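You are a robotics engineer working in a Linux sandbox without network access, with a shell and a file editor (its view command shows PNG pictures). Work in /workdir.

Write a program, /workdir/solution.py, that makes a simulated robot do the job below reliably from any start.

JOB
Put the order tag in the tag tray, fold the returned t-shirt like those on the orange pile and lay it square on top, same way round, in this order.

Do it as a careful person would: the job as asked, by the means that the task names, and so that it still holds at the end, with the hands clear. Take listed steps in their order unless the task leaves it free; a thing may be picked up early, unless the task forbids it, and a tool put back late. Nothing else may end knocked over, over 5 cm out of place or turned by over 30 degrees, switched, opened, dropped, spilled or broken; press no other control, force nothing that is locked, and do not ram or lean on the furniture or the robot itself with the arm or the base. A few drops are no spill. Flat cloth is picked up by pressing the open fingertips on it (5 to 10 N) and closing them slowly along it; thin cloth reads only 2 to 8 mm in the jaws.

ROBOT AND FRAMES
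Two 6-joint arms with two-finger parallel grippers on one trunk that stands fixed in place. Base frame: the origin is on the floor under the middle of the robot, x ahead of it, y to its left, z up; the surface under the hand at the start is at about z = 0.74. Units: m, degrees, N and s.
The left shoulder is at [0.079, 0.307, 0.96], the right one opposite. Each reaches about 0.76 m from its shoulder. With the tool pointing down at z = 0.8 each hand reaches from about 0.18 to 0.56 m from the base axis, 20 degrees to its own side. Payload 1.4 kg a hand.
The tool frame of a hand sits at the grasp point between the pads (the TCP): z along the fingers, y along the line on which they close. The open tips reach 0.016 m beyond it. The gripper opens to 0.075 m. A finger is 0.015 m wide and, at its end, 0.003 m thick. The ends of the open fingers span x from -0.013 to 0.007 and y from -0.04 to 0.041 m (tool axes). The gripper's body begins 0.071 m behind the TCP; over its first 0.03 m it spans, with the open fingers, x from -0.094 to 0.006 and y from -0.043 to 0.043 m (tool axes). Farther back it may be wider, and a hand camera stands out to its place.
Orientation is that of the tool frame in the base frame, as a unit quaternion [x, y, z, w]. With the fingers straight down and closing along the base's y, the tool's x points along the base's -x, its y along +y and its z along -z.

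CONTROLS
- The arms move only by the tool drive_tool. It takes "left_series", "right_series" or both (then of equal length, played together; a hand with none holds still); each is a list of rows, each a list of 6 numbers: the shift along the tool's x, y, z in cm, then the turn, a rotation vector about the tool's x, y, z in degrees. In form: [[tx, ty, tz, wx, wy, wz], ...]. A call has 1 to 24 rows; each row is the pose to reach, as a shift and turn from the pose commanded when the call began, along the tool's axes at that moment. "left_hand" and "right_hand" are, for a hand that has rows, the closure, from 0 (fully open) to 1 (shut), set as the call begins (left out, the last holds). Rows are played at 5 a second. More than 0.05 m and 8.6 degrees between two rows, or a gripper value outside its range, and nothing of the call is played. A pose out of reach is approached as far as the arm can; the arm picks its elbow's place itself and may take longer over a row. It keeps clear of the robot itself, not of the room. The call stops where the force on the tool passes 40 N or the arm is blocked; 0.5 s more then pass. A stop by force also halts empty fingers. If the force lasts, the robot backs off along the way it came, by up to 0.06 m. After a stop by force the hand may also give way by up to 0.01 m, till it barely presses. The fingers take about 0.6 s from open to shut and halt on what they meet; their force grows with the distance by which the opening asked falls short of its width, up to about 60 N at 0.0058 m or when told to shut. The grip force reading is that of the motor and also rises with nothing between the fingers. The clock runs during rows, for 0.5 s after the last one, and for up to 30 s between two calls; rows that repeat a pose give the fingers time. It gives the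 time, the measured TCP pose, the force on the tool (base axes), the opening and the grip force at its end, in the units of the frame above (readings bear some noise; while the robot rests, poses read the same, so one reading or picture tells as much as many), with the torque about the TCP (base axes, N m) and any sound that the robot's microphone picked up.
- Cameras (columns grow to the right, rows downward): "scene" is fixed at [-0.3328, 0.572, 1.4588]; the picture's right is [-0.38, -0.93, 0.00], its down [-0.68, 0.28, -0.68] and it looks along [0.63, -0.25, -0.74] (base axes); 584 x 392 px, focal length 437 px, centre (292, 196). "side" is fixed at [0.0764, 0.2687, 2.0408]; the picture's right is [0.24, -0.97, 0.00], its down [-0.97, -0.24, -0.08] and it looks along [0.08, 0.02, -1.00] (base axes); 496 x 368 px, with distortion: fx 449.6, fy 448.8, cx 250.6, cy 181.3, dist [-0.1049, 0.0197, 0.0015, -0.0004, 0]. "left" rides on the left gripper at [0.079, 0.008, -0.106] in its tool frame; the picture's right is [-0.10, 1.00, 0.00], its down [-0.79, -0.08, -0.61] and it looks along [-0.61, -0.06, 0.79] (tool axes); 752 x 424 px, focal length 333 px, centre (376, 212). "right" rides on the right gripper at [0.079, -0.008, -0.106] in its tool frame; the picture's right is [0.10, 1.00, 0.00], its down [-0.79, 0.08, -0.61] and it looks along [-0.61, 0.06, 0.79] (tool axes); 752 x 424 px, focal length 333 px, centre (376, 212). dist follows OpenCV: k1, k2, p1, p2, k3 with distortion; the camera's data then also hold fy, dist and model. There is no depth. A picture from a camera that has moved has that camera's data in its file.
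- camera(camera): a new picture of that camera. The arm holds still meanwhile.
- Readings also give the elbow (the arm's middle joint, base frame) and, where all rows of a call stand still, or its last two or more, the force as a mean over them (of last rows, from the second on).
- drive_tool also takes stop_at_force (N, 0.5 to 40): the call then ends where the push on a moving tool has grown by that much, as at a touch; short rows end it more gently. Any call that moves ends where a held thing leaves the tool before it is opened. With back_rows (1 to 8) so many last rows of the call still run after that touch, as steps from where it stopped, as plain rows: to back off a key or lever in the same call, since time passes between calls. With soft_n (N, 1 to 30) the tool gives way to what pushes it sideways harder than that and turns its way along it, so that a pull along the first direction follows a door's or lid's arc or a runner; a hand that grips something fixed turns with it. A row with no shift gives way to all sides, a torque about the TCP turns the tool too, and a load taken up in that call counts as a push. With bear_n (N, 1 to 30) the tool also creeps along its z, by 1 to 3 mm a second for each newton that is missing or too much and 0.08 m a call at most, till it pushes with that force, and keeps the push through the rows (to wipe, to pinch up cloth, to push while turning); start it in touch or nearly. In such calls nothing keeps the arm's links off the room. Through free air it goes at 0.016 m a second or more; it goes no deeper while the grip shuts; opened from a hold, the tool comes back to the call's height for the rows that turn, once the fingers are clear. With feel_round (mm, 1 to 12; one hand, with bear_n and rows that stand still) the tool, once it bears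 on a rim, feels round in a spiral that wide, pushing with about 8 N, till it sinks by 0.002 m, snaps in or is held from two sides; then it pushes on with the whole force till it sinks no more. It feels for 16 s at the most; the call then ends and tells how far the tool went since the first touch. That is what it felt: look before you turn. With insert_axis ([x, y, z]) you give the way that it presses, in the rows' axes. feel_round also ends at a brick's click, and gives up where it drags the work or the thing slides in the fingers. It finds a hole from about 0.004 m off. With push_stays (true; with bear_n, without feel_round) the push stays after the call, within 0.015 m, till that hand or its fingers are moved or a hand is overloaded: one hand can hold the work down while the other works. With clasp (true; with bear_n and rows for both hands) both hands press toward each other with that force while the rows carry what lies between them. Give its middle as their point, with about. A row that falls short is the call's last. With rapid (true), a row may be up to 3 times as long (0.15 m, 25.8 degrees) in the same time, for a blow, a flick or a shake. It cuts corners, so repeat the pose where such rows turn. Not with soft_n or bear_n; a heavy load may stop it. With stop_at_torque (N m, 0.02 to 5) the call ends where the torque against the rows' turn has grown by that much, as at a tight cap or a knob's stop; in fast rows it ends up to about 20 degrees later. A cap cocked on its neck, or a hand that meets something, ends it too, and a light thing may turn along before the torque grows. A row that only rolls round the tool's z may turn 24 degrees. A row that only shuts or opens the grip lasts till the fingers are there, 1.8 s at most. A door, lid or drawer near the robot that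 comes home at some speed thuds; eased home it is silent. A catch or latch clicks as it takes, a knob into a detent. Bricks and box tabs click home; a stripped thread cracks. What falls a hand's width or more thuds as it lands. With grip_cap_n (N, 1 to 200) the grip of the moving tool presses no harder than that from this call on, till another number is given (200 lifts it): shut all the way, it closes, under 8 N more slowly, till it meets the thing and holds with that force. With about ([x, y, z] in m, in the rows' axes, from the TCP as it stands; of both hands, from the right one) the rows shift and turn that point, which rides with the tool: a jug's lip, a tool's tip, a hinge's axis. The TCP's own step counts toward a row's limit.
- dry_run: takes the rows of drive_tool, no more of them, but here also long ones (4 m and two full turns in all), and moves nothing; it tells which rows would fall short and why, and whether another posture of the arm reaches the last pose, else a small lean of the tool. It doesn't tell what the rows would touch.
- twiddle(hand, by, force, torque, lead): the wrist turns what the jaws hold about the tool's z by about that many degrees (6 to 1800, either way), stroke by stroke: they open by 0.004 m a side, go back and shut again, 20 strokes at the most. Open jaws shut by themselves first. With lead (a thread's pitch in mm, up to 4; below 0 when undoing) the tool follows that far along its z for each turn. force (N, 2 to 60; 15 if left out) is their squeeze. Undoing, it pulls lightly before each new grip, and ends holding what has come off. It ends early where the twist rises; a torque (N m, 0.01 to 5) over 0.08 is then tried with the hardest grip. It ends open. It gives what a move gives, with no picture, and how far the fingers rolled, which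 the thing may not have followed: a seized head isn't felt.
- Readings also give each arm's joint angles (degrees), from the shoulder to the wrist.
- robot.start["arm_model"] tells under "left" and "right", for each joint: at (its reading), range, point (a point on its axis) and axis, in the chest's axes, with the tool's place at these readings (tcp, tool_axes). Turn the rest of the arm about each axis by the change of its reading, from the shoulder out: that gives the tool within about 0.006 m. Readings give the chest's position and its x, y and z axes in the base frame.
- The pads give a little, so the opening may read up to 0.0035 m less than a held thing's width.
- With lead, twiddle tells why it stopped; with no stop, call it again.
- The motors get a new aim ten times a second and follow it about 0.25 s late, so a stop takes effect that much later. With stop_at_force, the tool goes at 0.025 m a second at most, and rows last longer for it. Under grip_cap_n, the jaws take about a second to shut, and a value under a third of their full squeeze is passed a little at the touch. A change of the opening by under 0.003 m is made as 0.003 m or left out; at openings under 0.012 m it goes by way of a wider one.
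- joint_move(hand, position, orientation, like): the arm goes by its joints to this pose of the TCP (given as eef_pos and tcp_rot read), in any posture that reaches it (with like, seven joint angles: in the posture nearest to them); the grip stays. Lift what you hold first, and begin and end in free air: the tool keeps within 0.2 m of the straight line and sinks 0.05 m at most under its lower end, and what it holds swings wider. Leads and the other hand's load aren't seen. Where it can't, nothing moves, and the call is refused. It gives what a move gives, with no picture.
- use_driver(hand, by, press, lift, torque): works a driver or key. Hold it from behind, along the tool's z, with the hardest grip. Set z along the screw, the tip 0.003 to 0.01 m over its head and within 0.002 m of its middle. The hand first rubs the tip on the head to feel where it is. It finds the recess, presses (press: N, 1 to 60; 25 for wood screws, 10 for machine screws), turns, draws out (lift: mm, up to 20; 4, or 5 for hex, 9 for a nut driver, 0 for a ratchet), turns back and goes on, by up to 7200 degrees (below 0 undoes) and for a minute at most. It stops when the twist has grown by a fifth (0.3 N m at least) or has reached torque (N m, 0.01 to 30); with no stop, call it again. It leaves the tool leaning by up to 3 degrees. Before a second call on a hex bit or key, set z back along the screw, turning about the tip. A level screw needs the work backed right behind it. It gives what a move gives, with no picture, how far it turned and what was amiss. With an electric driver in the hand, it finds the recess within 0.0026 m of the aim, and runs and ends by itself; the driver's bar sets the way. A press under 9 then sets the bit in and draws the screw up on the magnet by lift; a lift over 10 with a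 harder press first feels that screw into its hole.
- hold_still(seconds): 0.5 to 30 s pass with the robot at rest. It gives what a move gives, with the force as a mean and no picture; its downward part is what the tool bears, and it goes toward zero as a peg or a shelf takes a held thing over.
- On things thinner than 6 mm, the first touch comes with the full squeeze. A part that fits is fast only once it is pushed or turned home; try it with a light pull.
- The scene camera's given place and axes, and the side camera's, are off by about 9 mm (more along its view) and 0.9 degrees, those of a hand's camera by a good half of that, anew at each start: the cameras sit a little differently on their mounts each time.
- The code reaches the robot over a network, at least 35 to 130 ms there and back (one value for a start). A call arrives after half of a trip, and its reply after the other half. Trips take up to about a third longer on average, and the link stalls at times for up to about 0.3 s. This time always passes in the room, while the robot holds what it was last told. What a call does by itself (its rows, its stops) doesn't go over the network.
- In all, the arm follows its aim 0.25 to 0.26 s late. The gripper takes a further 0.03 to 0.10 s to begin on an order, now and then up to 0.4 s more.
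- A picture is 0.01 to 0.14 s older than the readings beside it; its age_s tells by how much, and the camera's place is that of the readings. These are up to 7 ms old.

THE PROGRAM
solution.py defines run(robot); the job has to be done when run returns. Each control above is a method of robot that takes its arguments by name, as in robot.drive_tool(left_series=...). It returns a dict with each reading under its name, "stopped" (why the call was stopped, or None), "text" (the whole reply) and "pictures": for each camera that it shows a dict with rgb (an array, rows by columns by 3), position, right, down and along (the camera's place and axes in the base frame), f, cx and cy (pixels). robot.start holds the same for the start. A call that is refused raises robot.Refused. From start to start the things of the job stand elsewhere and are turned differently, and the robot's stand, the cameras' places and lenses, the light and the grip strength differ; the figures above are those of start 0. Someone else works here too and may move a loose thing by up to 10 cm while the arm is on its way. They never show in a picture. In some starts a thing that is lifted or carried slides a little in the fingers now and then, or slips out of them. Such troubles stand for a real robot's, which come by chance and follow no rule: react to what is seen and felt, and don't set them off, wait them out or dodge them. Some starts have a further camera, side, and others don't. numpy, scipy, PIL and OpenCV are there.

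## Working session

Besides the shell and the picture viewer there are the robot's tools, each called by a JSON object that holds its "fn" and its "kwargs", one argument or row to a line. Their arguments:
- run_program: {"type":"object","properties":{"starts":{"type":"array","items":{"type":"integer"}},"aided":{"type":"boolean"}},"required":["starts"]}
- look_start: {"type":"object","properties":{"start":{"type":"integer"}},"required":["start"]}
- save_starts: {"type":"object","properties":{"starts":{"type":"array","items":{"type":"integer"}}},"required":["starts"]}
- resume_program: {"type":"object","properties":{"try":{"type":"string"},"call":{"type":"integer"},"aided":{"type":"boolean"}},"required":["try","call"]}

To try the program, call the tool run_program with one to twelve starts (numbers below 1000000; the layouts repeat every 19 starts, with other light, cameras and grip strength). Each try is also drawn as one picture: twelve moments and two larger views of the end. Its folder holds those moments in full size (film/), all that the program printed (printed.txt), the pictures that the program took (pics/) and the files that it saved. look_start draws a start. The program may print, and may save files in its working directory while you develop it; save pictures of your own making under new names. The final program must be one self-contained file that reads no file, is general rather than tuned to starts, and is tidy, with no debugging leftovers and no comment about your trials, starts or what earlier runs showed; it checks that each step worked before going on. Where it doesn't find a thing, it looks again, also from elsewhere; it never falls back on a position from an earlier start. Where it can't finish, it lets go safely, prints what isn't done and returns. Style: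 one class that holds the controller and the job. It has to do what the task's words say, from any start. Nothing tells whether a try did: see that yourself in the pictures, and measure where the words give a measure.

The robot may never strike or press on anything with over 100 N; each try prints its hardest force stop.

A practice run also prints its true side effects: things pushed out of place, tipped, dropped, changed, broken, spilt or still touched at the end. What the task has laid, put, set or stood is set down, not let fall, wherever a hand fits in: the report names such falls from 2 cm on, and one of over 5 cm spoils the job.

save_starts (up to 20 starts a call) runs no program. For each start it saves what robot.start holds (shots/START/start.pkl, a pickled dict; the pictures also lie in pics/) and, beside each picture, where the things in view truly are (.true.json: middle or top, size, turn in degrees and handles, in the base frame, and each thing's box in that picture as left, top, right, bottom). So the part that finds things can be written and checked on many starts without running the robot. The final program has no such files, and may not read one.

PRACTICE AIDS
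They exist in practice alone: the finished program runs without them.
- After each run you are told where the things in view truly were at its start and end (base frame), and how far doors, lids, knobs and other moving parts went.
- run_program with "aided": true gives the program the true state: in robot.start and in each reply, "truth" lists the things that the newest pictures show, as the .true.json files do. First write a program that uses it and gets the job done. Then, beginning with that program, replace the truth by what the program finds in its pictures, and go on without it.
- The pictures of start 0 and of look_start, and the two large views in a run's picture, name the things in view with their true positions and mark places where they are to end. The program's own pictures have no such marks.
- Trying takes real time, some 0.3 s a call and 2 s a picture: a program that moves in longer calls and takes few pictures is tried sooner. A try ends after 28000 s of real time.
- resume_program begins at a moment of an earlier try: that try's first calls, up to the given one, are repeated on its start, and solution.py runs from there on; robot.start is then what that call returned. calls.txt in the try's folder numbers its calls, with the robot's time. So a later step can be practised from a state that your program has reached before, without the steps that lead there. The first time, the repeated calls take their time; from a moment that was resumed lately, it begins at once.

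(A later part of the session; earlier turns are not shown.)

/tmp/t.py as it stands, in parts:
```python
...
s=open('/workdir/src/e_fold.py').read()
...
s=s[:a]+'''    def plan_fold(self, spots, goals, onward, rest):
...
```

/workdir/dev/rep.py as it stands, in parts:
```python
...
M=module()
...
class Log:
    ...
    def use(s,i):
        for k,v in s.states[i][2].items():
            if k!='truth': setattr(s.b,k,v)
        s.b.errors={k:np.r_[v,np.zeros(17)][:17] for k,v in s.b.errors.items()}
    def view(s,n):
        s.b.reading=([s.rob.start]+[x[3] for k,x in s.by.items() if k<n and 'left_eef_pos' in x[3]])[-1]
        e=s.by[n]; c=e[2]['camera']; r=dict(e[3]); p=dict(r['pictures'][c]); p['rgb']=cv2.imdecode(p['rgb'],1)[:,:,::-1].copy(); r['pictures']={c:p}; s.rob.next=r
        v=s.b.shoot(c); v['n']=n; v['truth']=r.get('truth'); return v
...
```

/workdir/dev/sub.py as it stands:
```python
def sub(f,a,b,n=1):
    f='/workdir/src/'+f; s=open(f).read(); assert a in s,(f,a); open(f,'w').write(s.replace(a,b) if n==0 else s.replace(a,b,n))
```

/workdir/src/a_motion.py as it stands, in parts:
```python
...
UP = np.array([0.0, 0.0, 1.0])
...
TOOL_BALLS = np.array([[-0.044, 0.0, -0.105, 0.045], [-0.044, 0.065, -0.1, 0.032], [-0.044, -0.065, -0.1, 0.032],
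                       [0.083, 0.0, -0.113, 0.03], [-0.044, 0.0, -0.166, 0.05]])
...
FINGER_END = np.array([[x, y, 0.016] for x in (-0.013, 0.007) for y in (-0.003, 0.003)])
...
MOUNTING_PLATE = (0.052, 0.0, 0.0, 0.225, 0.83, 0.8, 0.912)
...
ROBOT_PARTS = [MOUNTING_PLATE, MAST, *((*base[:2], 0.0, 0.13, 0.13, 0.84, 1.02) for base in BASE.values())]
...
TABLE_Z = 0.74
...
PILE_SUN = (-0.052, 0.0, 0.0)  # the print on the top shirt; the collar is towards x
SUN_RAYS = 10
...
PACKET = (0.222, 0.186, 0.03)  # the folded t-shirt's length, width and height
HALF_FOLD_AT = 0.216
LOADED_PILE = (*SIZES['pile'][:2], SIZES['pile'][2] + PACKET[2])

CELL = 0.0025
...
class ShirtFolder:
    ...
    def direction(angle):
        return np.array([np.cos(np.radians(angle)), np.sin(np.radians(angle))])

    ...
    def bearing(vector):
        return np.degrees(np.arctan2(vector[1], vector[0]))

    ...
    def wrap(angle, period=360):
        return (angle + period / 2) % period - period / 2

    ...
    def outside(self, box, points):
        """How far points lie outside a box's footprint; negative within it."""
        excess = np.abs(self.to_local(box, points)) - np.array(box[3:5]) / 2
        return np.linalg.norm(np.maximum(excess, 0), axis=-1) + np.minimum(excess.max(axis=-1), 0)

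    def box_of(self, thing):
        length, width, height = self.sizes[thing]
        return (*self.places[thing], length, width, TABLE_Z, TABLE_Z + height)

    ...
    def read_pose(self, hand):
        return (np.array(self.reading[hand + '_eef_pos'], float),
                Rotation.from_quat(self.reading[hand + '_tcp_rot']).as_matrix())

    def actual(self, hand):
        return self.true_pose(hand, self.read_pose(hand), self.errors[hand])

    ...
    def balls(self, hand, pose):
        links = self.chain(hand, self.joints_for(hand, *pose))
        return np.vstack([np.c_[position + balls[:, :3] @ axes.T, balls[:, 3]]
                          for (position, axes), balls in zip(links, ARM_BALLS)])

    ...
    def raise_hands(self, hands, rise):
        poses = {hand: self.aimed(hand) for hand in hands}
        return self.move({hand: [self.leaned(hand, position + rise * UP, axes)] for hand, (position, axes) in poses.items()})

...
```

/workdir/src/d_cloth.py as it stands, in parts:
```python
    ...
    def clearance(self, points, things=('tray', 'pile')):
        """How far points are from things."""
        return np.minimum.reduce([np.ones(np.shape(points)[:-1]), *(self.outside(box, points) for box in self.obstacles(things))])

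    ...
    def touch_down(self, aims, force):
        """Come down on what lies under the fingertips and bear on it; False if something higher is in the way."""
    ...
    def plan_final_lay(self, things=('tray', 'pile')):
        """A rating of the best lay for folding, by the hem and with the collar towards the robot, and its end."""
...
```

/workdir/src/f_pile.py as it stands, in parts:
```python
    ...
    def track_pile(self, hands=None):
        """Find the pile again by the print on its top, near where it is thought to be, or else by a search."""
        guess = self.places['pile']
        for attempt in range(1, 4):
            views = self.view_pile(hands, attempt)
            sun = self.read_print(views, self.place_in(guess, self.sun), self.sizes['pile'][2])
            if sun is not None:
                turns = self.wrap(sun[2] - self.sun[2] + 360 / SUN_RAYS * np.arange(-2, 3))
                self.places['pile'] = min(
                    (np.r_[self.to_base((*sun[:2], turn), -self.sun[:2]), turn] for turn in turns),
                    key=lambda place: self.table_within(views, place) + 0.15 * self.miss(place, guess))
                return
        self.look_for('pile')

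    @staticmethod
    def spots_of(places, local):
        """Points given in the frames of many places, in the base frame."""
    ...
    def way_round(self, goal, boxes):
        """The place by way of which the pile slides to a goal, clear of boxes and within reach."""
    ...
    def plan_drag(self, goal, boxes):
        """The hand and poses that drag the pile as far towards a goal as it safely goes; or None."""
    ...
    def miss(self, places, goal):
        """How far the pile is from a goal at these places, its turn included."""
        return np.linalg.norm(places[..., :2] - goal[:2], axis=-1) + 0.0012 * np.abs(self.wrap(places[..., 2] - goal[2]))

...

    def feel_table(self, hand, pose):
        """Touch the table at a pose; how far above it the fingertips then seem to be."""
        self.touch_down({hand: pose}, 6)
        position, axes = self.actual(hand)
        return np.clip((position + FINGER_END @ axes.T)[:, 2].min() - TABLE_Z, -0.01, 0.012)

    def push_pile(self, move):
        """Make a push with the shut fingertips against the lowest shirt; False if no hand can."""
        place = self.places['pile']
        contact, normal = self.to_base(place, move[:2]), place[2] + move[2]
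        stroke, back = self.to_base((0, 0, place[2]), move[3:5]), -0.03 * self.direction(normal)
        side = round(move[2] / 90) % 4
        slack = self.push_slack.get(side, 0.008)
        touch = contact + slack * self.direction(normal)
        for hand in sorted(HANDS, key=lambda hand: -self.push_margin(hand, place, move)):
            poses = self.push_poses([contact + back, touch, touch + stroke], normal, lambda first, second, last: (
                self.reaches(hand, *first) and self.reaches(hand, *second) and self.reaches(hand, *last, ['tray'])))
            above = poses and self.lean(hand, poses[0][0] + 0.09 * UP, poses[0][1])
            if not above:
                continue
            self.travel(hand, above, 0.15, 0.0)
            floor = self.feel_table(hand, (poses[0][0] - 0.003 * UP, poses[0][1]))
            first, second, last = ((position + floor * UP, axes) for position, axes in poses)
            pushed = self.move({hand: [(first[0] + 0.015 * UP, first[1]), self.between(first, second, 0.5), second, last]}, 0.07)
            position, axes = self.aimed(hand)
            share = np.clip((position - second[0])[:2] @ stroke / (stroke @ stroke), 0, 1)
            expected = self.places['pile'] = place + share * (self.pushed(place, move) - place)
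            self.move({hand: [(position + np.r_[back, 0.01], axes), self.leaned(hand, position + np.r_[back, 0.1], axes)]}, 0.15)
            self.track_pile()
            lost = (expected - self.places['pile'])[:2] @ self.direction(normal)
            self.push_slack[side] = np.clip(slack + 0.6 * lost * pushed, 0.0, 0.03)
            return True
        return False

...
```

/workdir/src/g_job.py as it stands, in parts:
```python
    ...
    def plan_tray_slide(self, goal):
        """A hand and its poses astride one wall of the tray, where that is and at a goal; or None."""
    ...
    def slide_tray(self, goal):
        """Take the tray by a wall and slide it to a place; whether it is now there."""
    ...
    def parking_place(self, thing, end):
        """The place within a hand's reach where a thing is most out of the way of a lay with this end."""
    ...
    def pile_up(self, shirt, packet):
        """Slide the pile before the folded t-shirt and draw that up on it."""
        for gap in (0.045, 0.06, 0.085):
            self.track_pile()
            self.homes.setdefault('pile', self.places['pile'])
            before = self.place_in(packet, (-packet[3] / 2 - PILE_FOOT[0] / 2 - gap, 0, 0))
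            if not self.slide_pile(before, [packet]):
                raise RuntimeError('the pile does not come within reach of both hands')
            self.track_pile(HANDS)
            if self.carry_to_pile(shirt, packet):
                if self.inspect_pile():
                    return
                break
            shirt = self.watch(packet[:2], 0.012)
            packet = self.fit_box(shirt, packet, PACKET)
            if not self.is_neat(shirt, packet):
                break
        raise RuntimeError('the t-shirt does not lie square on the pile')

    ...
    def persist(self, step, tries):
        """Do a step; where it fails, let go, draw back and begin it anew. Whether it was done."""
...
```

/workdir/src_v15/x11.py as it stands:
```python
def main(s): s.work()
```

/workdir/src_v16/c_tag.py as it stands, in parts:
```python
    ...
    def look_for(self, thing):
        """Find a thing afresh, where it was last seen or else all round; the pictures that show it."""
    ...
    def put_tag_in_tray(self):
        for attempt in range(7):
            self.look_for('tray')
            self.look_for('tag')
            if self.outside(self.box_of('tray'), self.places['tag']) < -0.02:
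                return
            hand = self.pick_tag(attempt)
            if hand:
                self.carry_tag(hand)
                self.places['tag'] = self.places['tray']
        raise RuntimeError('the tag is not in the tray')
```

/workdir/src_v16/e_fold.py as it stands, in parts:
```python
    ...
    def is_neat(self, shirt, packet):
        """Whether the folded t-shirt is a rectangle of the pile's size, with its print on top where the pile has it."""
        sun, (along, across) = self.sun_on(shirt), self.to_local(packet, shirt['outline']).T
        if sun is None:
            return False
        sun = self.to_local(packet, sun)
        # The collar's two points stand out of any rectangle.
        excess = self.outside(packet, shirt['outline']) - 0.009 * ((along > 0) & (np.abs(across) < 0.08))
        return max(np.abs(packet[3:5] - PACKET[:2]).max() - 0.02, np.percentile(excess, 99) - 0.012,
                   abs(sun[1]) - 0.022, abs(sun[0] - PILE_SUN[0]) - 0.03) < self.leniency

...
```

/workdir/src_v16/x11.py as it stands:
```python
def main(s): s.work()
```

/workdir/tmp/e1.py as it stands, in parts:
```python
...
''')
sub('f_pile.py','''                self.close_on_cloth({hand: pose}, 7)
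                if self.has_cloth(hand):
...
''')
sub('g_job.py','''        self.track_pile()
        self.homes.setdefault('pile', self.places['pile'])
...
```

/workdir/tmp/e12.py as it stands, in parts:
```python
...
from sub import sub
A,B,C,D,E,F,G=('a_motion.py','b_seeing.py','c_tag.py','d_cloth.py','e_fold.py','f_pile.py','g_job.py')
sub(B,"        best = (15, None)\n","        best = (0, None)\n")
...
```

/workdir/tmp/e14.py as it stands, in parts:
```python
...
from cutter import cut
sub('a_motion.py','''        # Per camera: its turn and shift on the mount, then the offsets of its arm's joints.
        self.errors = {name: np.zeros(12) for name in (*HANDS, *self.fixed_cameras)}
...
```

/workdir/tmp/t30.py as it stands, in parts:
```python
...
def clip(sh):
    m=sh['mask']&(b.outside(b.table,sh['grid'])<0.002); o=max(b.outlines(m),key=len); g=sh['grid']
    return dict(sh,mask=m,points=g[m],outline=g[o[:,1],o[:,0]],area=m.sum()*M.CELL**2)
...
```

View /workdir/tmp/m.png

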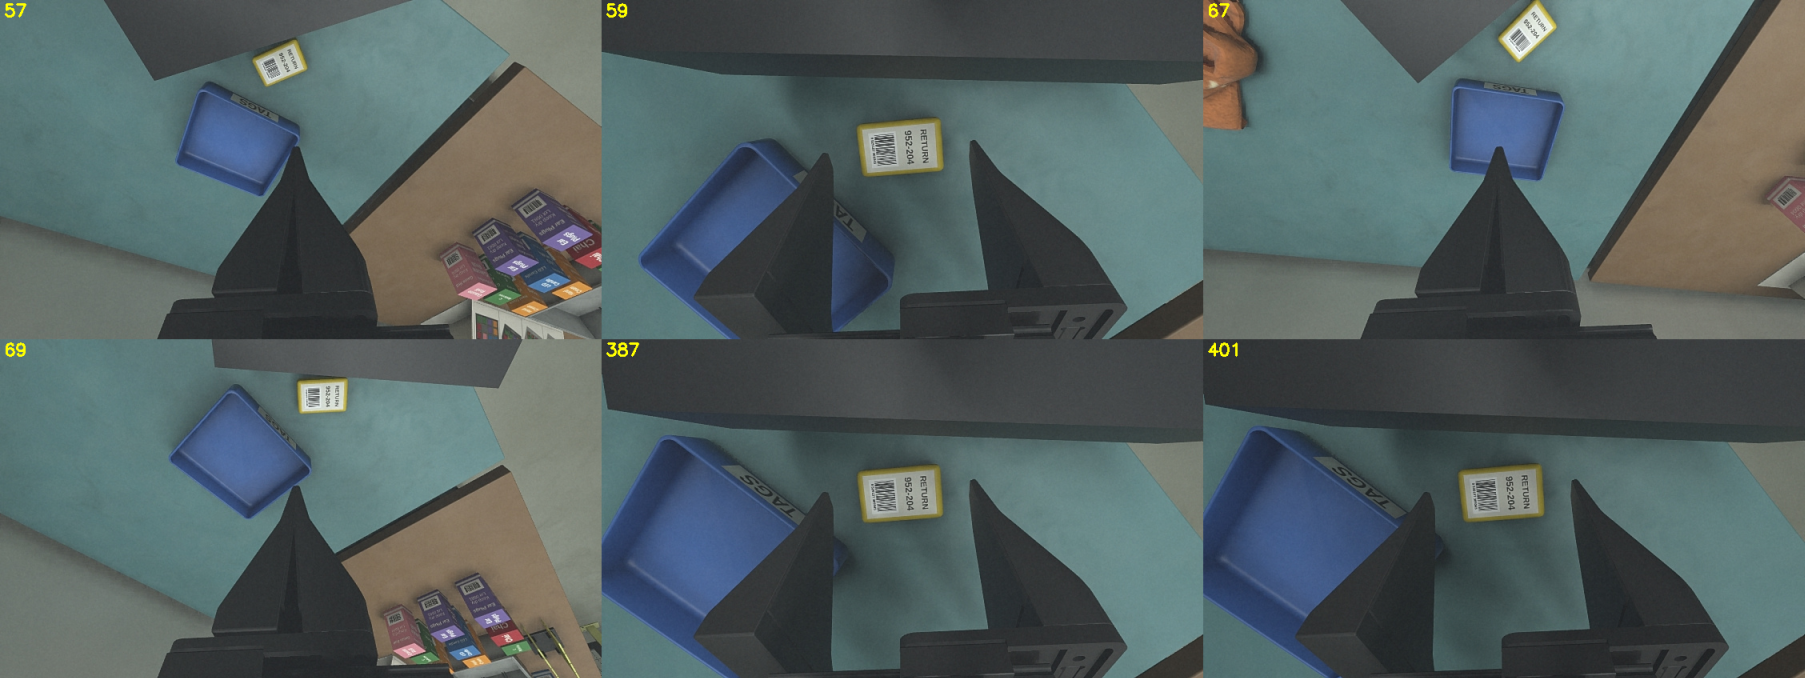

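```bash
cd /workdir/dev && export OMP_NUM_THREADS=1; python - <<'E'
from rep import *
for d,N in (('051_start124',(551,577,590)),('051_start130',(498,))):
    L=Log('/workdir/runs/'+d,-1); b=L.b
    for n in N:
        b.reading=L.by[n][3]; p=b.actual('left'); T=[t for k in range(n-14,n) for t in (L.by[k][3].get('truth') or []) if t['name'].startswith('folded') and t['centre'][2]>0.785][-1]
        pile=(*T['centre'][:2],T['yaw']+90,0.229,0.189,0.74,0.835)
        print(d,n,'tcp',p[0],'z axis',p[1][:,2],'x axis',p[1][:,0],'pile',np.round(pile[:3],3),'table',b.table, 'edge',b.outside(b.table,p[0][:2]))
        print(L.by[n][3]['stopped'], np.round(L.by[n][3]['left_joint angles']))
        c=p[0]+M.TOOL_BALLS[:,:3]@p[1].T; B=np.vstack([np.c_[c,M.TOOL_BALLS[:,3]],b.balls('left',b.read_pose('left'))])
        for name,box in (('plate',M.MOUNTING_PLATE),('base',M.ROBOT_PARTS[2]),('pile',pile),('table',(*b.table,0,0.74))):
            rise=np.maximum(0,np.maximum(B[:,2]-box[6],box[5]-B[:,2])); print('  ',name,np.round(1000*(np.hypot(np.maximum(b.outside(box,B[:,:3]),0),rise)-B[:,3])))
        F=p[0]+np.vstack([M.FINGER_END,M.FINGER_BODY])@p[1].T; print('   finger z',np.round(1000*(F[:,2]-.74)),'to pile',np.round(1000*b.outside(pile,F)))
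E
grep -E "^\[(5[3-9].|6..)\]" ../runs/051_start124/trace.txt | grep -E "pile guess|STOP" | cut -c1-200
```

```text
051_start124 551 tcp [0.281 0.106 0.769] z axis [ 0.217 -0.458 -0.862] x axis [-0.372 -0.855  0.361] pile [0.299 0.021 9.   ] table [ 0.581 -0.047  0.12   0.697  1.308] edge -0.048830624032738856
stopped in row 10 (left hand): the force on the tool passed its limit at 40 N (the readings are from after the stop); the commanded pose is now the measured one [ 23.  21.   0. 155. -18.  71.  99.]
   plate [ 65.  21. 138.  31.  47. 242. 212. 151.  90.  37. 109.  61.  60. 155.  74.  36.  72.]
   base [111.  68. 186. 149.  87. 136. 119.  84.  67.  58. 153. 104. 114. 201. 124. 157. 165.]
   pile [ 33.  68.  26.  31.  74. 352. 308. 244. 181. 125.  78.  69.  83.  43.  30.  43. -40.]
   table [ 59.  46.  90. 126. 106. 420. 381. 312. 242. 175. 147. 108.  20.  54.  56. 138.  -3.]
   finger z [11.  9. 19. 17. 60. 35. 91. 67.] to pile [ -7.  -4. -22. -20.  69.  95.   0.  26.]
051_start124 577 tcp [0.296 0.138 0.769] z axis [ 0.179 -0.383 -0.906] x axis [-0.143 -0.921  0.361] pile [0.326 0.09  2.   ] table [ 0.581 -0.047  0.12   0.697  1.308] edge -0.06357562570654568
stopped in row 13 (left hand): the force on the tool passed its limit at 40 N (the readings are from after the stop); the commanded pose is now the measured one [ 17.  19.   0. 153.  -7.  72. 104.]
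   plate [ 74.  24. 151.  69.  58. 244. 219. 162. 106.  57. 125.  72.  54. 157.  82.  74.  86.]
   base [114.  65. 192. 160.  97. 137. 125.  95.  80.  74. 164. 112. 103. 199. 124. 168. 159.]
   pile [ -6.   8.   4.  37.  41. 337. 300. 235. 167. 103.  60.  36.  33.  23. -12.  48. -40.]
   table [ 64.  59.  86. 132. 114. 423. 388. 321. 253. 186. 148. 115.  31.  51.  61. 143.  -2.]
   finger z [11. 10. 18. 17. 58. 43. 89. 74.] to pile [-40. -39. -58. -58.  46.  53. -34. -27.]
051_start124 590 tcp [0.299 0.113 0.77 ] z axis [ 0.239 -0.452 -0.86 ] x axis [-0.326 -0.871  0.367] pile [0.337 0.047 8.   ] table [ 0.581 -0.047  0.12   0.697  1.308] edge -0.06650361112393915
stopped in row 10 (left hand): the force on the tool passed its limit at 40 N (the readings are from after the stop); the commanded pose is now the measured one [ 20.  22.   0. 154. -18.  71.  99.]
   plate [ 79.  33. 152.  50.  59. 240. 212. 154.  96.  46. 122.  74.  72. 168.  87.  55.  89.]
   base [122.  79. 197. 156.  99. 135. 121.  91.  77.  69. 163. 115. 123. 212. 135. 164. 174.]
   pile [ 19.  49.  17.  32.  61. 345. 303. 238. 173. 115.  71.  55.  66.  33.  14.  44. -40.]
   table [ 59.  44.  91. 127. 106. 417. 380. 312. 242. 175. 148. 108.  20.  54.  56. 139.  -2.]
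   finger z [12. 10. 20. 17. 60. 35. 92. 67.] to pile [-21. -20. -38. -36.  58.  79. -14.   8.]
051_start130 498 tcp [0.293 0.011 0.774] z axis [ 0.295 -0.534 -0.792] x axis [-0.579 -0.759  0.297] pile [ 0.313 -0.065  4.   ] table [ 0.574 -0.16  -0.248  0.703  1.312] edge -0.06953144877986234
stopped in row 10 (left hand): the force on the tool passed its limit at 40 N (the readings are from after the stop); the commanded pose is now the measured one [ 37.  28.   0. 145. -27.  75. 100.]
   plate [ 78.  43. 142.  17.  55. 228. 203. 145.  89.  42. 117.  81. 102. 182.  99.  31.  93.]
   base [166. 133. 236. 213. 127. 125. 118. 100.  95.  89. 193. 156. 182. 263. 189. 217. 240.]
   pile [ 28.  65.  26.  23.  70. 358. 311. 248. 186. 132.  89.  73.  79.  35.  29.  41. -40.]
   table [ 59.  33. 103. 118. 102. 404. 371. 304. 235. 168. 159. 109.  19.  74.  62. 136.   7.]
   finger z [19. 16. 25. 21. 72. 35. 97. 61.] to pile [-18. -16. -32. -30.  56.  85.  -6.  22.]
[543] t=857/2236 pile guess [0.291 0.025 9.323] seen [0.293 0.019 5.864] [0.299 0.021 9.   ] [[7.0, -10.0, -1.0], [14.0, -8.0, -4.0]]
[551] t=882/2263 STOP stopped in row 10 (left hand): the force on the tool passed its limit at 40 N (the readings are from after the stop); the commanded pose is now the measured one
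[556] t=889/2271 pile guess [0.295 0.006 5.864] seen [0.299 0.007 4.498] [0.304 0.009 7.   ] [[6.0, -7.0, 1.0], [12.0, -3.0, -2.0]]
[569] t=907/2294 pile guess [0.307 0.084 2.353] seen [ 0.319  0.09  -0.459] [0.326 0.09  2.   ] [[6.0, -10.0, 0.0], [8.0, -12.0, -2.0]]
[577] t=921/2310 STOP stopped in row 13 (left hand): the force on the tool passed its limit at 40 N (the readings are from after the stop); the commanded pose is now the measured one
[582] t=928/2318 pile guess [0.328 0.042 5.211] seen [0.332 0.045 4.719] [0.337 0.047 8.   ] [[5.0, -5.0, 0.0], [8.0, -5.0, -2.0]]
[590] t=942/2331 STOP stopped in row 10 (left hand): the force on the tool passed its limit at 40 N (the readings are from after the stop); the commanded pose is now the measured one
[595] t=948/2347 pile guess [0.339 0.018 7.987] seen [0.341 0.021 8.722] [ 0.345  0.024 11.   ] [[5.0, -5.0, 0.0], [8.0, -3.0, -2.0]]
[608] t=969/2375 pile guess [ 0.366 -0.052 17.618] seen [ 0.358 -0.038 21.216] [ 0.366 -0.042 20.   ] [[3.0, -11.0, 0.0], [6.0, -5.0, -2.0]]
[621] t=986/2397 pile guess [ 0.399 -0.104 30.112] seen [ 0.399 -0.104 30.363] [ 0.403 -0.103 31.   ] [[-0.0, -14.0, 0.0], [1.0, -9.0, -2.0]]
[634] t=1004/2421 pile guess [ 0.439 -0.173 30.363] seen [ 0.446 -0.176 30.998] [ 0.449 -0.172 33.   ] [[-1.0, -14.0, 0.0], [-0.0, -9.0, -2.0]]
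[648] t=1026/2445 pile guess [ 0.497 -0.234 39.894] seen [ 0.5   -0.231 44.726] [ 0.498 -0.224 47.   ] [[-1.0, -11.0, 0.0], [-1.0, -8.0, -2.0]]
[660] t=1044/2476 pile guess [ 0.532 -0.292 28.929] seen [ 0.532 -0.292 26.073] [ 0.533 -0.288 28.   ] [[1.0, -14.0, 0.0], [1.0, -12.0, -2.0]]
[673] t=1062/2492 pile guess [ 0.543 -0.308 27.954] seen [ 0.542 -0.308 29.922] [ 0.543 -0.302 32.   ] [[0.0, -13.0, 0.0], [0.0, -11.0, -2.0]]
```

```bash
cd /workdir/dev && export OMP_NUM_THREADS=1; cat > ../tmp/e2.py <<'E'
from sub import sub
sub('f_pile.py','''360 / SUN_RAYS * np.arange(-2, 3))''','''360 / SUN_RAYS * np.arange(SUN_RAYS))''')
sub('f_pile.py','''+ 0.15 * self.miss(place, guess))
                return
        self.look_for('pile')
''','''+ 0.15 * self.miss(place, guess))
                return
        self.look_for('pile')
        # Its outline does not tell its ends apart.
        self.places['pile'][2] = guess[2] + self.wrap(self.places['pile'][2] - guess[2], 180)
''')
sub('f_pile.py','''    def feel_table(self, hand, pose):
        """Touch the table at a pose; how far above it the fingertips then seem to be."""
        self.touch_down({hand: pose}, 6)
        position, axes = self.actual(hand)
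        return np.clip((position + FINGER_END @ axes.T)[:, 2].min() - TABLE_Z, -0.01, 0.012)
''','''    def tips_height(self, hand):
        """How far above the table the fingertips seem to be."""
        position, axes = self.actual(hand)
        return (position + FINGER_END @ axes.T)[:, 2].min() - TABLE_Z
''')
sub('f_pile.py','''            floor = self.feel_table(hand, (poses[0][0] - 0.003 * UP, poses[0][1]))
''','''            if not self.touch_down({hand: (poses[0][0] - 0.003 * UP, poses[0][1])}, 6):
                self.raise_hands([hand], 0.08)
                self.track_pile()
                return True
            floor = np.clip(self.tips_height(hand), -0.01, 0.012)
''')
sub('f_pile.py','''"""Make a push with the shut fingertips against the lowest shirt; False if no hand can."""''','''"""Try a push with the shut fingertips against the lowest shirt, and look again; False if no hand can."""''')
sub('g_job.py','(0.045, 0.06, 0.085)','(0.04, 0.06, 0.085)')
sub('c_tag.py','''                self.places['tag'] = self.places['tray']
        raise''','''                self.places['tag'] = self.places['tray']
            elif attempt % 2 and self.clearance(self.places['tag'], ['tray']) < 0.08:
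                # The tray may be in the fingers' way.
                tray = self.places['tray']
                self.homes.setdefault('tray', tray)
                self.slide_tray(tray + np.r_[0.04 * self.direction(self.bearing(tray - self.places['tag'])), 0])
        raise''')
E
PYTHONPATH=.:$PYTHONPATH python ../tmp/e2.py; cd ..; ./mk.sh src/x11.py; cd dev; python - <<'E'
from rep import *
import time
L=Log('/workdir/runs/051_start140'); i=[k for k,s in enumerate(L.states) if s[1]=='survey'][0]; L.use(i); b=L.b
print(b.places,b.table)
V=[L.view(425),L.view(427)]
b.view_pile=lambda *a:V
b.track_pile(); print(b.places['pile'])
print('clear',b.clearance(b.places['tag'],['tray']))
tray=b.places['tray']; g=tray+np.r_[0.04*b.direction(b.bearing(tray-b.places['tag'])),0]; print(b.plan_tray_slide(g))
b.places['tray']=np.array([0.165,0.539,144.6])
(beside,end),(without,free_end)=b.plan_final_lay(['pile']),b.plan_final_lay([]); print(beside,end,without,free_end)
goal=b.parking_place('pile',free_end); print(goal)
x=[x for k,t,x in L.data if t=='shirt'][0]; pts=x['outline']; heap=(*pts.mean(0),0,*(2.1*pts.std(0))); print(heap)
boxes=[heap,b.box_of('tray'),(*M.MOUNTING_PLATE[:3],*np.subtract(M.MOUNTING_PLATE[3:5],0.04))]
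print('via',b.way_round(goal,boxes)); t=time.time(); d=b.plan_drag(goal,boxes); print(d and (d[0],[p[0] for p in d[1]],[np.degrees(np.arccos(-p[1][2,2])) for p in d[1]]),time.time()-t)
L=Log('/workdir/runs/051_start134',-1); i=[k for k,s in enumerate(L.states) if s[1]=='laid'][0]; L.use(i); b=L.b
for N,g in (((584,586),[0.247,-0.554,44.]),((606,608),[0.25,-0.544,226.9]),((573,575),[0.315,-0.489,42.8])):
    V=[L.view(n) for n in N]; b.view_pile=lambda *a:V; b.look_for=lambda *a:print('look_for'); b.places['pile']=np.array(g); b.track_pile(); print(b.places['pile'])
E
```

```text
{'tray': array([  0.164,   0.575, 134.919]), 'tag': array([0.062, 0.477, 6.717]), 'pile': array([  0.674,   0.055, 259.178])} [  0.482   0.336 -45.228   1.312   0.701]
[ 0.659  0.049 78.702]
clear 0.07148420841029376
('left', [(array([0.216, 0.523, 0.774]), array([[-0.708, -0.706,  0.   ],
       [-0.706,  0.708,  0.   ],
       [ 0.   ,  0.   , -1.   ]])), (array([0.245, 0.551, 0.774]), array([[-0.708, -0.706,  0.   ],
       [-0.706,  0.708,  0.   ],
       [ 0.   ,  0.   , -1.   ]]))])
-0.10370731106433514 [  0.63   0.15 -20.  ] -0.006065188996911406 [  0.66   0.12 -20.  ]
[ 0.42   0.7   78.702]
(np.float64(0.4297736220472447), np.float64(0.22931102362202305), 0, np.float64(0.15712230408126562), np.float64(0.14331782563108605))
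via [ 0.64   0.38  78.702]
('left', [array([0.604, 0.07 , 0.811]), array([0.601, 0.152, 0.812]), array([0.598, 0.235, 0.812]), array([0.593, 0.318, 0.812]), array([0.588, 0.4  , 0.812])], [np.float64(29.999999999999993), np.float64(21.999999999999996), np.float64(18.000000000000007), np.float64(15.999999999999995), np.float64(18.000000000000007)]) 8.661242723464966
look_for
[ 0.247 -0.554 44.   ]
[ 0.244 -0.563 44.628]
[ 0.304 -0.498 44.877]
```

```bash
cd /workdir && sed -i "s/self.clearance(self.places\['tag'\], \['tray'\]) < 0.08:/self.clearance(self.places['tag'], ['tray']) < 0.09:/" src/c_tag.py && ./mk.sh src/x11.py && cd dev && export OMP_NUM_THREADS=1; python ends.py 051 124,128,129,130,131,132,133,134; cp ../tmp/m.png ../tmp/ends.png; python ../tmp/t91.py 051 | cut -c1-200
```

```text
0 51_start122 386 F box [208. 186.] collar 9 rest [13. 14. 15.] sun [-51.   2.] read [-50.   2.   3.] [[-93, -97], [99, -82], [109, 68], [-92, 96]]
1 51_start122 837 T box [213. 195.] collar 6 rest [ 8.  9. 10.] sun [-76. -10.] read [-72. -11.   4.] [[-92, -98], [106, -83], [112, 68], [-100, 92]]
2 51_start124 447 T box [206. 189.] collar 6 rest [4. 5. 6.] sun [-56. -10.] read [-55. -10.   1.] [[-99, -93], [91, -96], [97, 91], [-106, 79]]
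3 51_start126 322 T box [215. 192.] collar 8 rest [4. 5. 5.] sun [-61.  -2.] read [-62.  -2.   1.] [[-101, 81], [-106, -91], [107, -85], [113, 72]]
4 51_start126 890 F box [215. 186.] collar 6 rest [4. 5. 5.] sun [-72. -40.] read [-71. -33. -18.] [[-106, 81], [-97, -92], [111, -71], [107, 81]]
5 51_start128 357 T box [211. 188.] collar 6 rest [ 9. 10. 11.] sun [-54.   1.] read [-58.  -1.  -1.] [[-97, 93], [-93, -72], [109, -60], [113, 85]]
6 51_start129 310 T box [207. 183.] collar 12 rest [3. 3. 3.] sun [-45. -11.] read [-46.  -8.  -0.] [[-96, 84], [-98, -79], [98, -85], [102, 73]]
7 51_start130 384 T box [210. 183.] collar 3 rest [3. 5. 5.] sun [-52. -14.] read [-52.  -4.  -1.] [[-98, 85], [-92, -82], [114, -52], [98, 96]]
8 51_start131 320 T box [210. 170.] collar 6 rest [3. 3. 4.] sun [-49.  -8.] read None [[-110, 80], [-107, -78], [94, -72], [99, 63]]
9 51_start132 442 T box [205. 171.] collar 14 rest [4. 4. 4.] sun [-41. -11.] read [-44.  -2. -10.] [[-93, 88], [-104, -70], [96, -68], [91, 86]]
10 51_start133 639 T box [208. 200.] collar 8 rest [ 8. 10. 10.] sun [-53.   0.] read [-58.   1.  -2.] [[-108, -95], [87, -92], [94, 78], [-110, 92]]
11 51_start134 441 T box [203. 195.] collar 4 rest [4. 5. 5.] sun [-68. -16.] read [-66. -19.  -4.] [[-92, 91], [-97, -97], [101, -75], [82, 91]]
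12 51_start139 621 F box [200. 217.] collar 6 rest [8. 8. 9.] sun [-57.  -6.] read [-59.  -7.  -5.] [[-100, 95], [-88, -109], [86, -98], [97, 74]]
13 51_start139 912 T box [210. 194.] collar 9 rest [ 9. 10. 11.] sun [-65.  -2.] read [-68.   7.  -2.] [[-74, 108], [-107, -92], [91, -98], [92, 81]]
14 51_start140 1043 F box [218. 198.] collar 11 rest [12. 14. 15.] sun [-68.  -3.] read [-74.  -1.  13.] [[-95, -87], [96, -113], [105, 87], [-113, 86]]
```

View /workdir/tmp/ends.png

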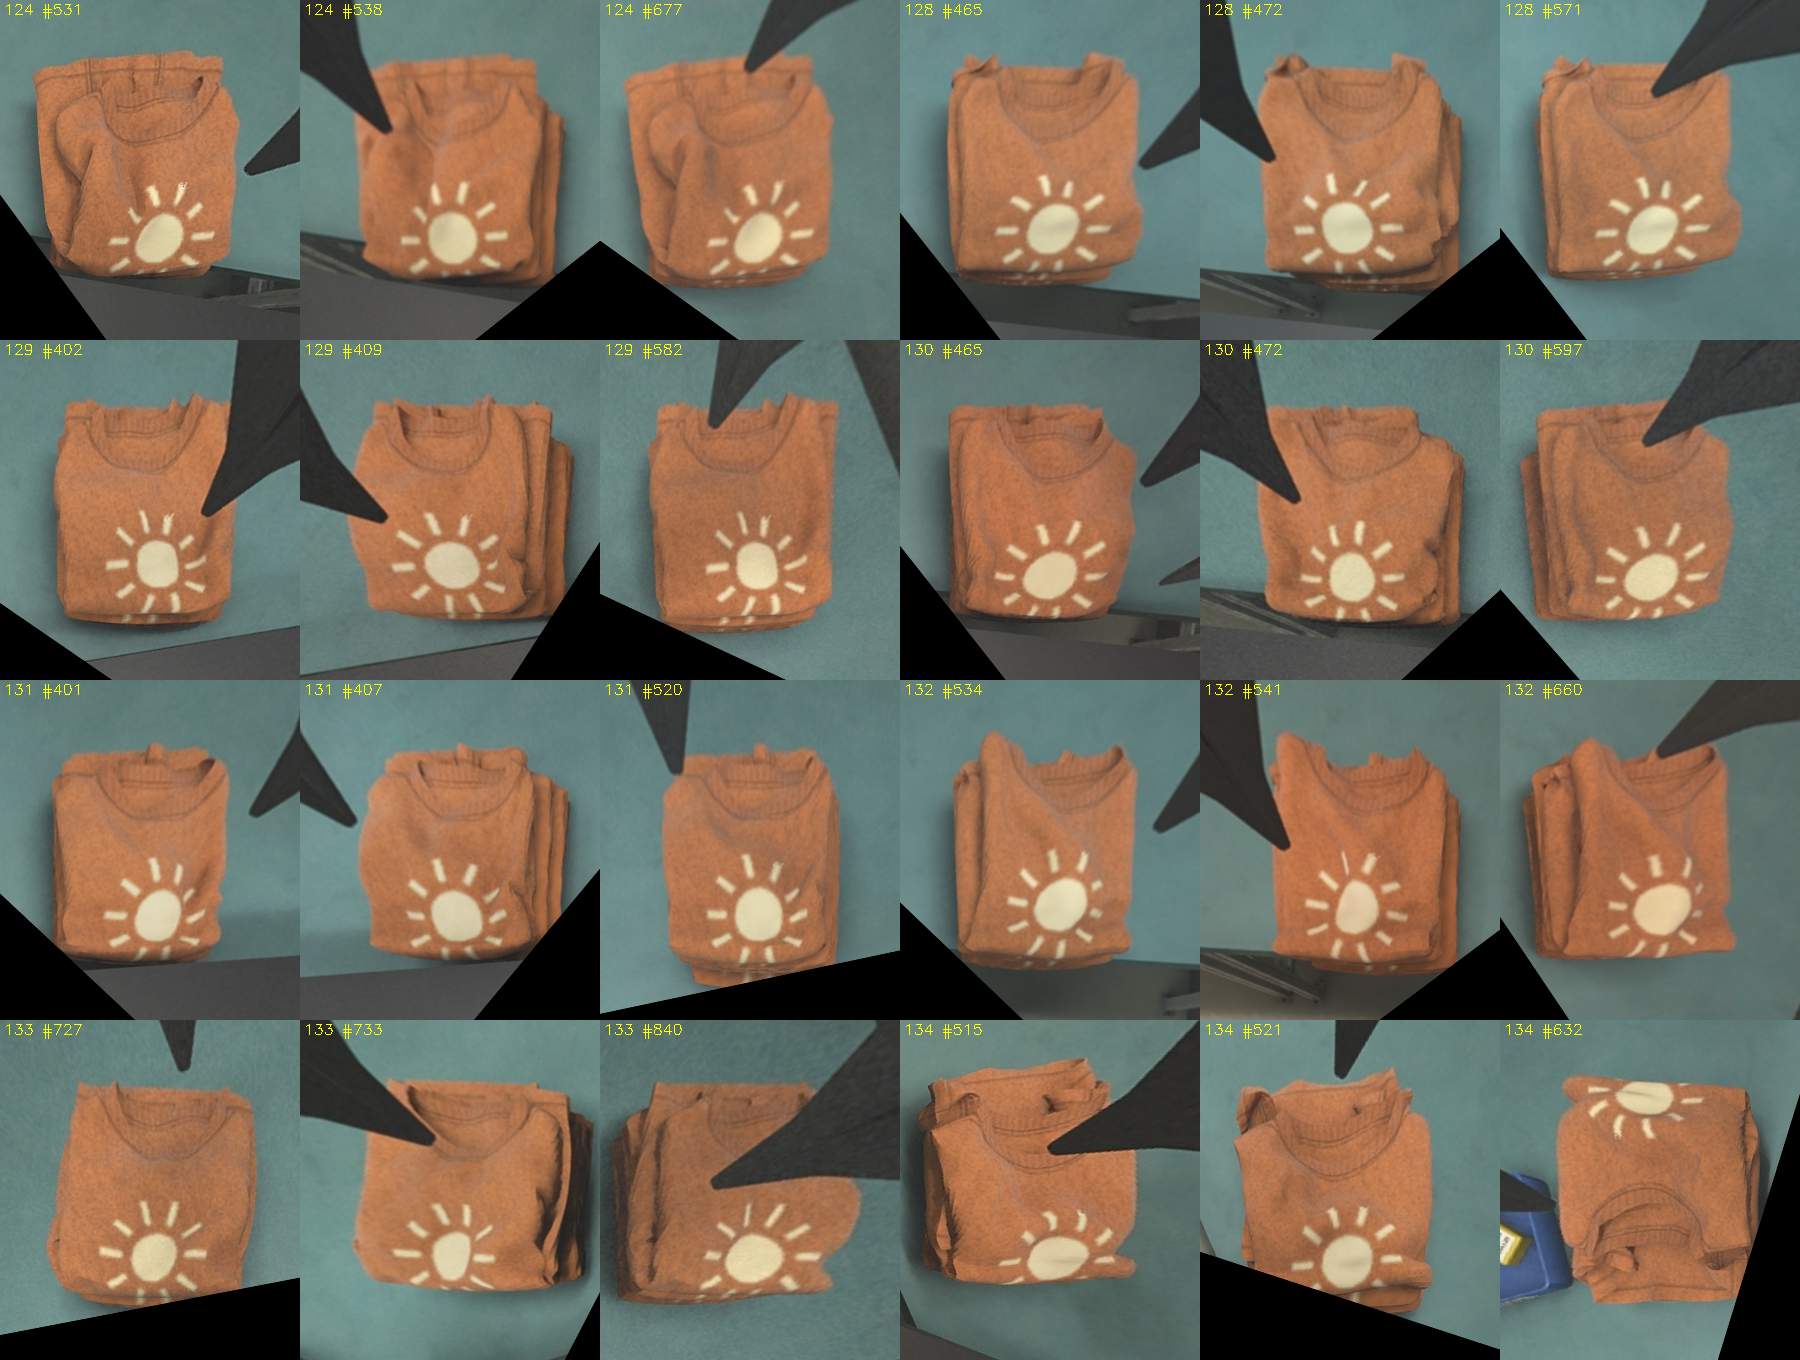

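View /workdir/tmp/m.png

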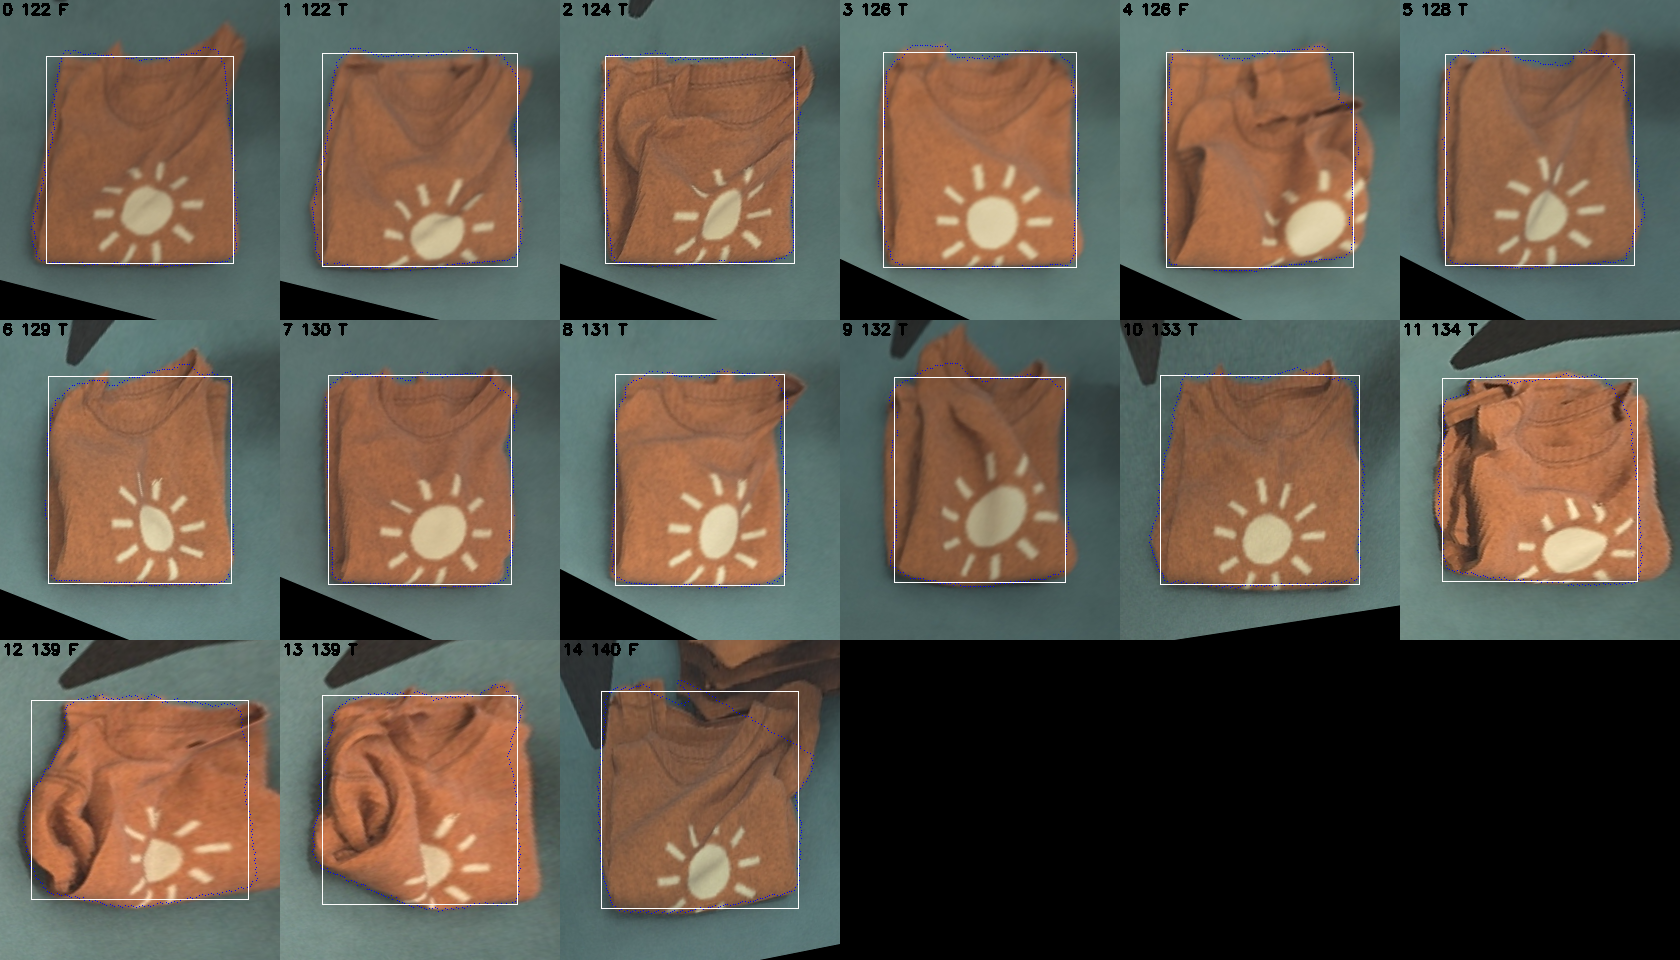

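```bash
cd /workdir/dev && cat > ../tmp/e3.py <<'E'
from sub import sub
sub('e_fold.py','abs(sun[0] - PILE_SUN[0]) - 0.03) < self.leniency','abs(sun[0] - CARRY_SLIP - PILE_SUN[0]) - 0.026) < self.leniency')
sub('a_motion.py','HALF_FOLD_AT = 0.216\n','HALF_FOLD_AT = 0.216\nCARRY_SLIP = 0.009  # how far the upper half slips back when the folded t-shirt is carried\n')
E
PYTHONPATH=.:$PYTHONPATH python ../tmp/e3.py; cd ..; cat > src/x16.py <<'E'
def main(s):
    for step in (s.survey,s.put_tag_in_tray,s.make_room): s.persist(step,2)
E
./mk.sh src/x16.py
```

```text
(no output)
```

{"fn": "run_program", "kwargs": {
  "starts": [159,178,152],
  "aided": true
}}

```text
start 159: the program ran to its end; ended at 235 s after 202 calls; force stops 0; side effects: rn pile was pushed out of place; picture: runs/052_start159/film.png
truly, at the start (base frame, m): order tag middle [0.062, 0.477, 0.749], turned 97.0 degrees; tray top [0.163, 0.573, 0.744], turned -45.0 degrees; returned t-shirt middle [0.438, 0.234, 0.762], its own corners (two of the hem, then the upper outer ends) [[0.426, 0.18, 0.743], [0.436, 0.241, 0.742], [0.507, 0.223, 0.741], [0.319, 0.268, 0.742]], the middle of its top edge [0.437, 0.292, 0.742], 22% lying open; tag tray middle [0.163, 0.573, 0.757], turned -45.0 degrees; folded orange t-shirt middle [0.661, 0.065, 0.792], turned -13.0 degrees; folded orange t-shirt middle [0.671, 0.064, 0.771], turned -11.0 degrees; folded orange t-shirt middle [0.667, 0.07, 0.75], turned -14.0 degrees
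truly, at the end (base frame, m): order tag middle [0.195, 0.602, 0.753], turned 67.0 degrees; tray top [0.191, 0.601, 0.744], turned -45.0 degrees; returned t-shirt middle [0.438, 0.234, 0.762], its own corners (two of the hem, then the upper outer ends) [[0.426, 0.18, 0.743], [0.436, 0.241, 0.742], [0.507, 0.223, 0.741], [0.319, 0.268, 0.742]], the middle of its top edge [0.437, 0.292, 0.742], 22% lying open; folded orange t-shirt middle [0.51, 0.634, 0.792], turned -12.0 degrees; folded orange t-shirt middle [0.52, 0.617, 0.771], turned -11.0 degrees; tag tray middle [0.191, 0.601, 0.757], turned -45.0 degrees; folded orange t-shirt middle [0.516, 0.621, 0.75], turned -14.0 degrees

start 178: the program ran to its end; ended at 375 s after 335 calls; force stops 0; side effects: rn pile was pushed out of place; picture: runs/052_start178/film.png
truly, at the start (base frame, m): order tag middle [0.062, 0.477, 0.749], turned 97.0 degrees; tray top [0.163, 0.573, 0.744], turned -45.0 degrees; returned t-shirt middle [0.438, 0.234, 0.762], its own corners (two of the hem, then the upper outer ends) [[0.426, 0.18, 0.743], [0.436, 0.241, 0.742], [0.507, 0.223, 0.741], [0.319, 0.268, 0.742]], the middle of its top edge [0.437, 0.292, 0.742], 22% lying open; tag tray middle [0.163, 0.573, 0.757], turned -45.0 degrees; folded orange t-shirt middle [0.661, 0.065, 0.792], turned -13.0 degrees; folded orange t-shirt middle [0.671, 0.064, 0.771], turned -11.0 degrees; folded orange t-shirt middle [0.667, 0.07, 0.75], turned -14.0 degrees
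truly, at the end (base frame, m): order tag middle [0.067, 0.478, 0.749], turned 95.0 degrees; tray top [0.196, 0.601, 0.744], turned -45.0 degrees; returned t-shirt middle [0.438, 0.234, 0.762], its own corners (two of the hem, then the upper outer ends) [[0.426, 0.18, 0.743], [0.436, 0.241, 0.742], [0.507, 0.223, 0.741], [0.319, 0.268, 0.742]], the middle of its top edge [0.437, 0.292, 0.742], 22% lying open; folded orange t-shirt middle [0.515, 0.631, 0.792], turned -14.0 degrees; folded orange t-shirt middle [0.526, 0.624, 0.771], turned -13.0 degrees; tag tray middle [0.196, 0.601, 0.757], turned -45.0 degrees; folded orange t-shirt middle [0.522, 0.628, 0.75], turned -16.0 degrees
Not done: put tag in tray (the tag is not in the tray).

start 152: the program ran to its end; ended at 226 s after 170 calls; force stops 0; side effects: rn pile was pushed out of place; picture: runs/052_start152/film.png
truly, at the start (base frame, m): order tag middle [0.008, 0.515, 0.749], turned 1.0 degrees; tray top [0.163, 0.573, 0.744], turned -45.0 degrees; returned t-shirt middle [0.397, 0.339, 0.762], its own corners (two of the hem, then the upper outer ends) [[0.373, 0.289, 0.743], [0.397, 0.346, 0.742], [0.462, 0.311, 0.741], [0.291, 0.401, 0.742]], the middle of its top edge [0.411, 0.395, 0.742], 22% lying open; tag tray middle [0.163, 0.573, 0.757], turned -45.0 degrees; folded orange t-shirt middle [0.654, 0.029, 0.792], turned -69.0 degrees; folded orange t-shirt middle [0.657, 0.024, 0.771], turned -67.0 degrees; folded orange t-shirt middle [0.659, 0.033, 0.75], turned -70.0 degrees
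truly, at the end (base frame, m): order tag middle [0.165, 0.576, 0.753], turned -21.0 degrees; tray top [0.163, 0.573, 0.744], turned -45.0 degrees; returned t-shirt middle [0.397, 0.339, 0.762], its own corners (two of the hem, then the upper outer ends) [[0.373, 0.289, 0.743], [0.397, 0.346, 0.742], [0.462, 0.311, 0.741], [0.291, 0.401, 0.742]], the middle of its top edge [0.411, 0.395, 0.742], 22% lying open; folded orange t-shirt middle [0.468, 0.663, 0.792], turned -82.0 degrees; folded orange t-shirt middle [0.471, 0.654, 0.771], turned -81.0 degrees; tag tray middle [0.163, 0.573, 0.757], turned -45.0 degrees; folded orange t-shirt middle [0.477, 0.657, 0.75], turned -83.0 degrees
```

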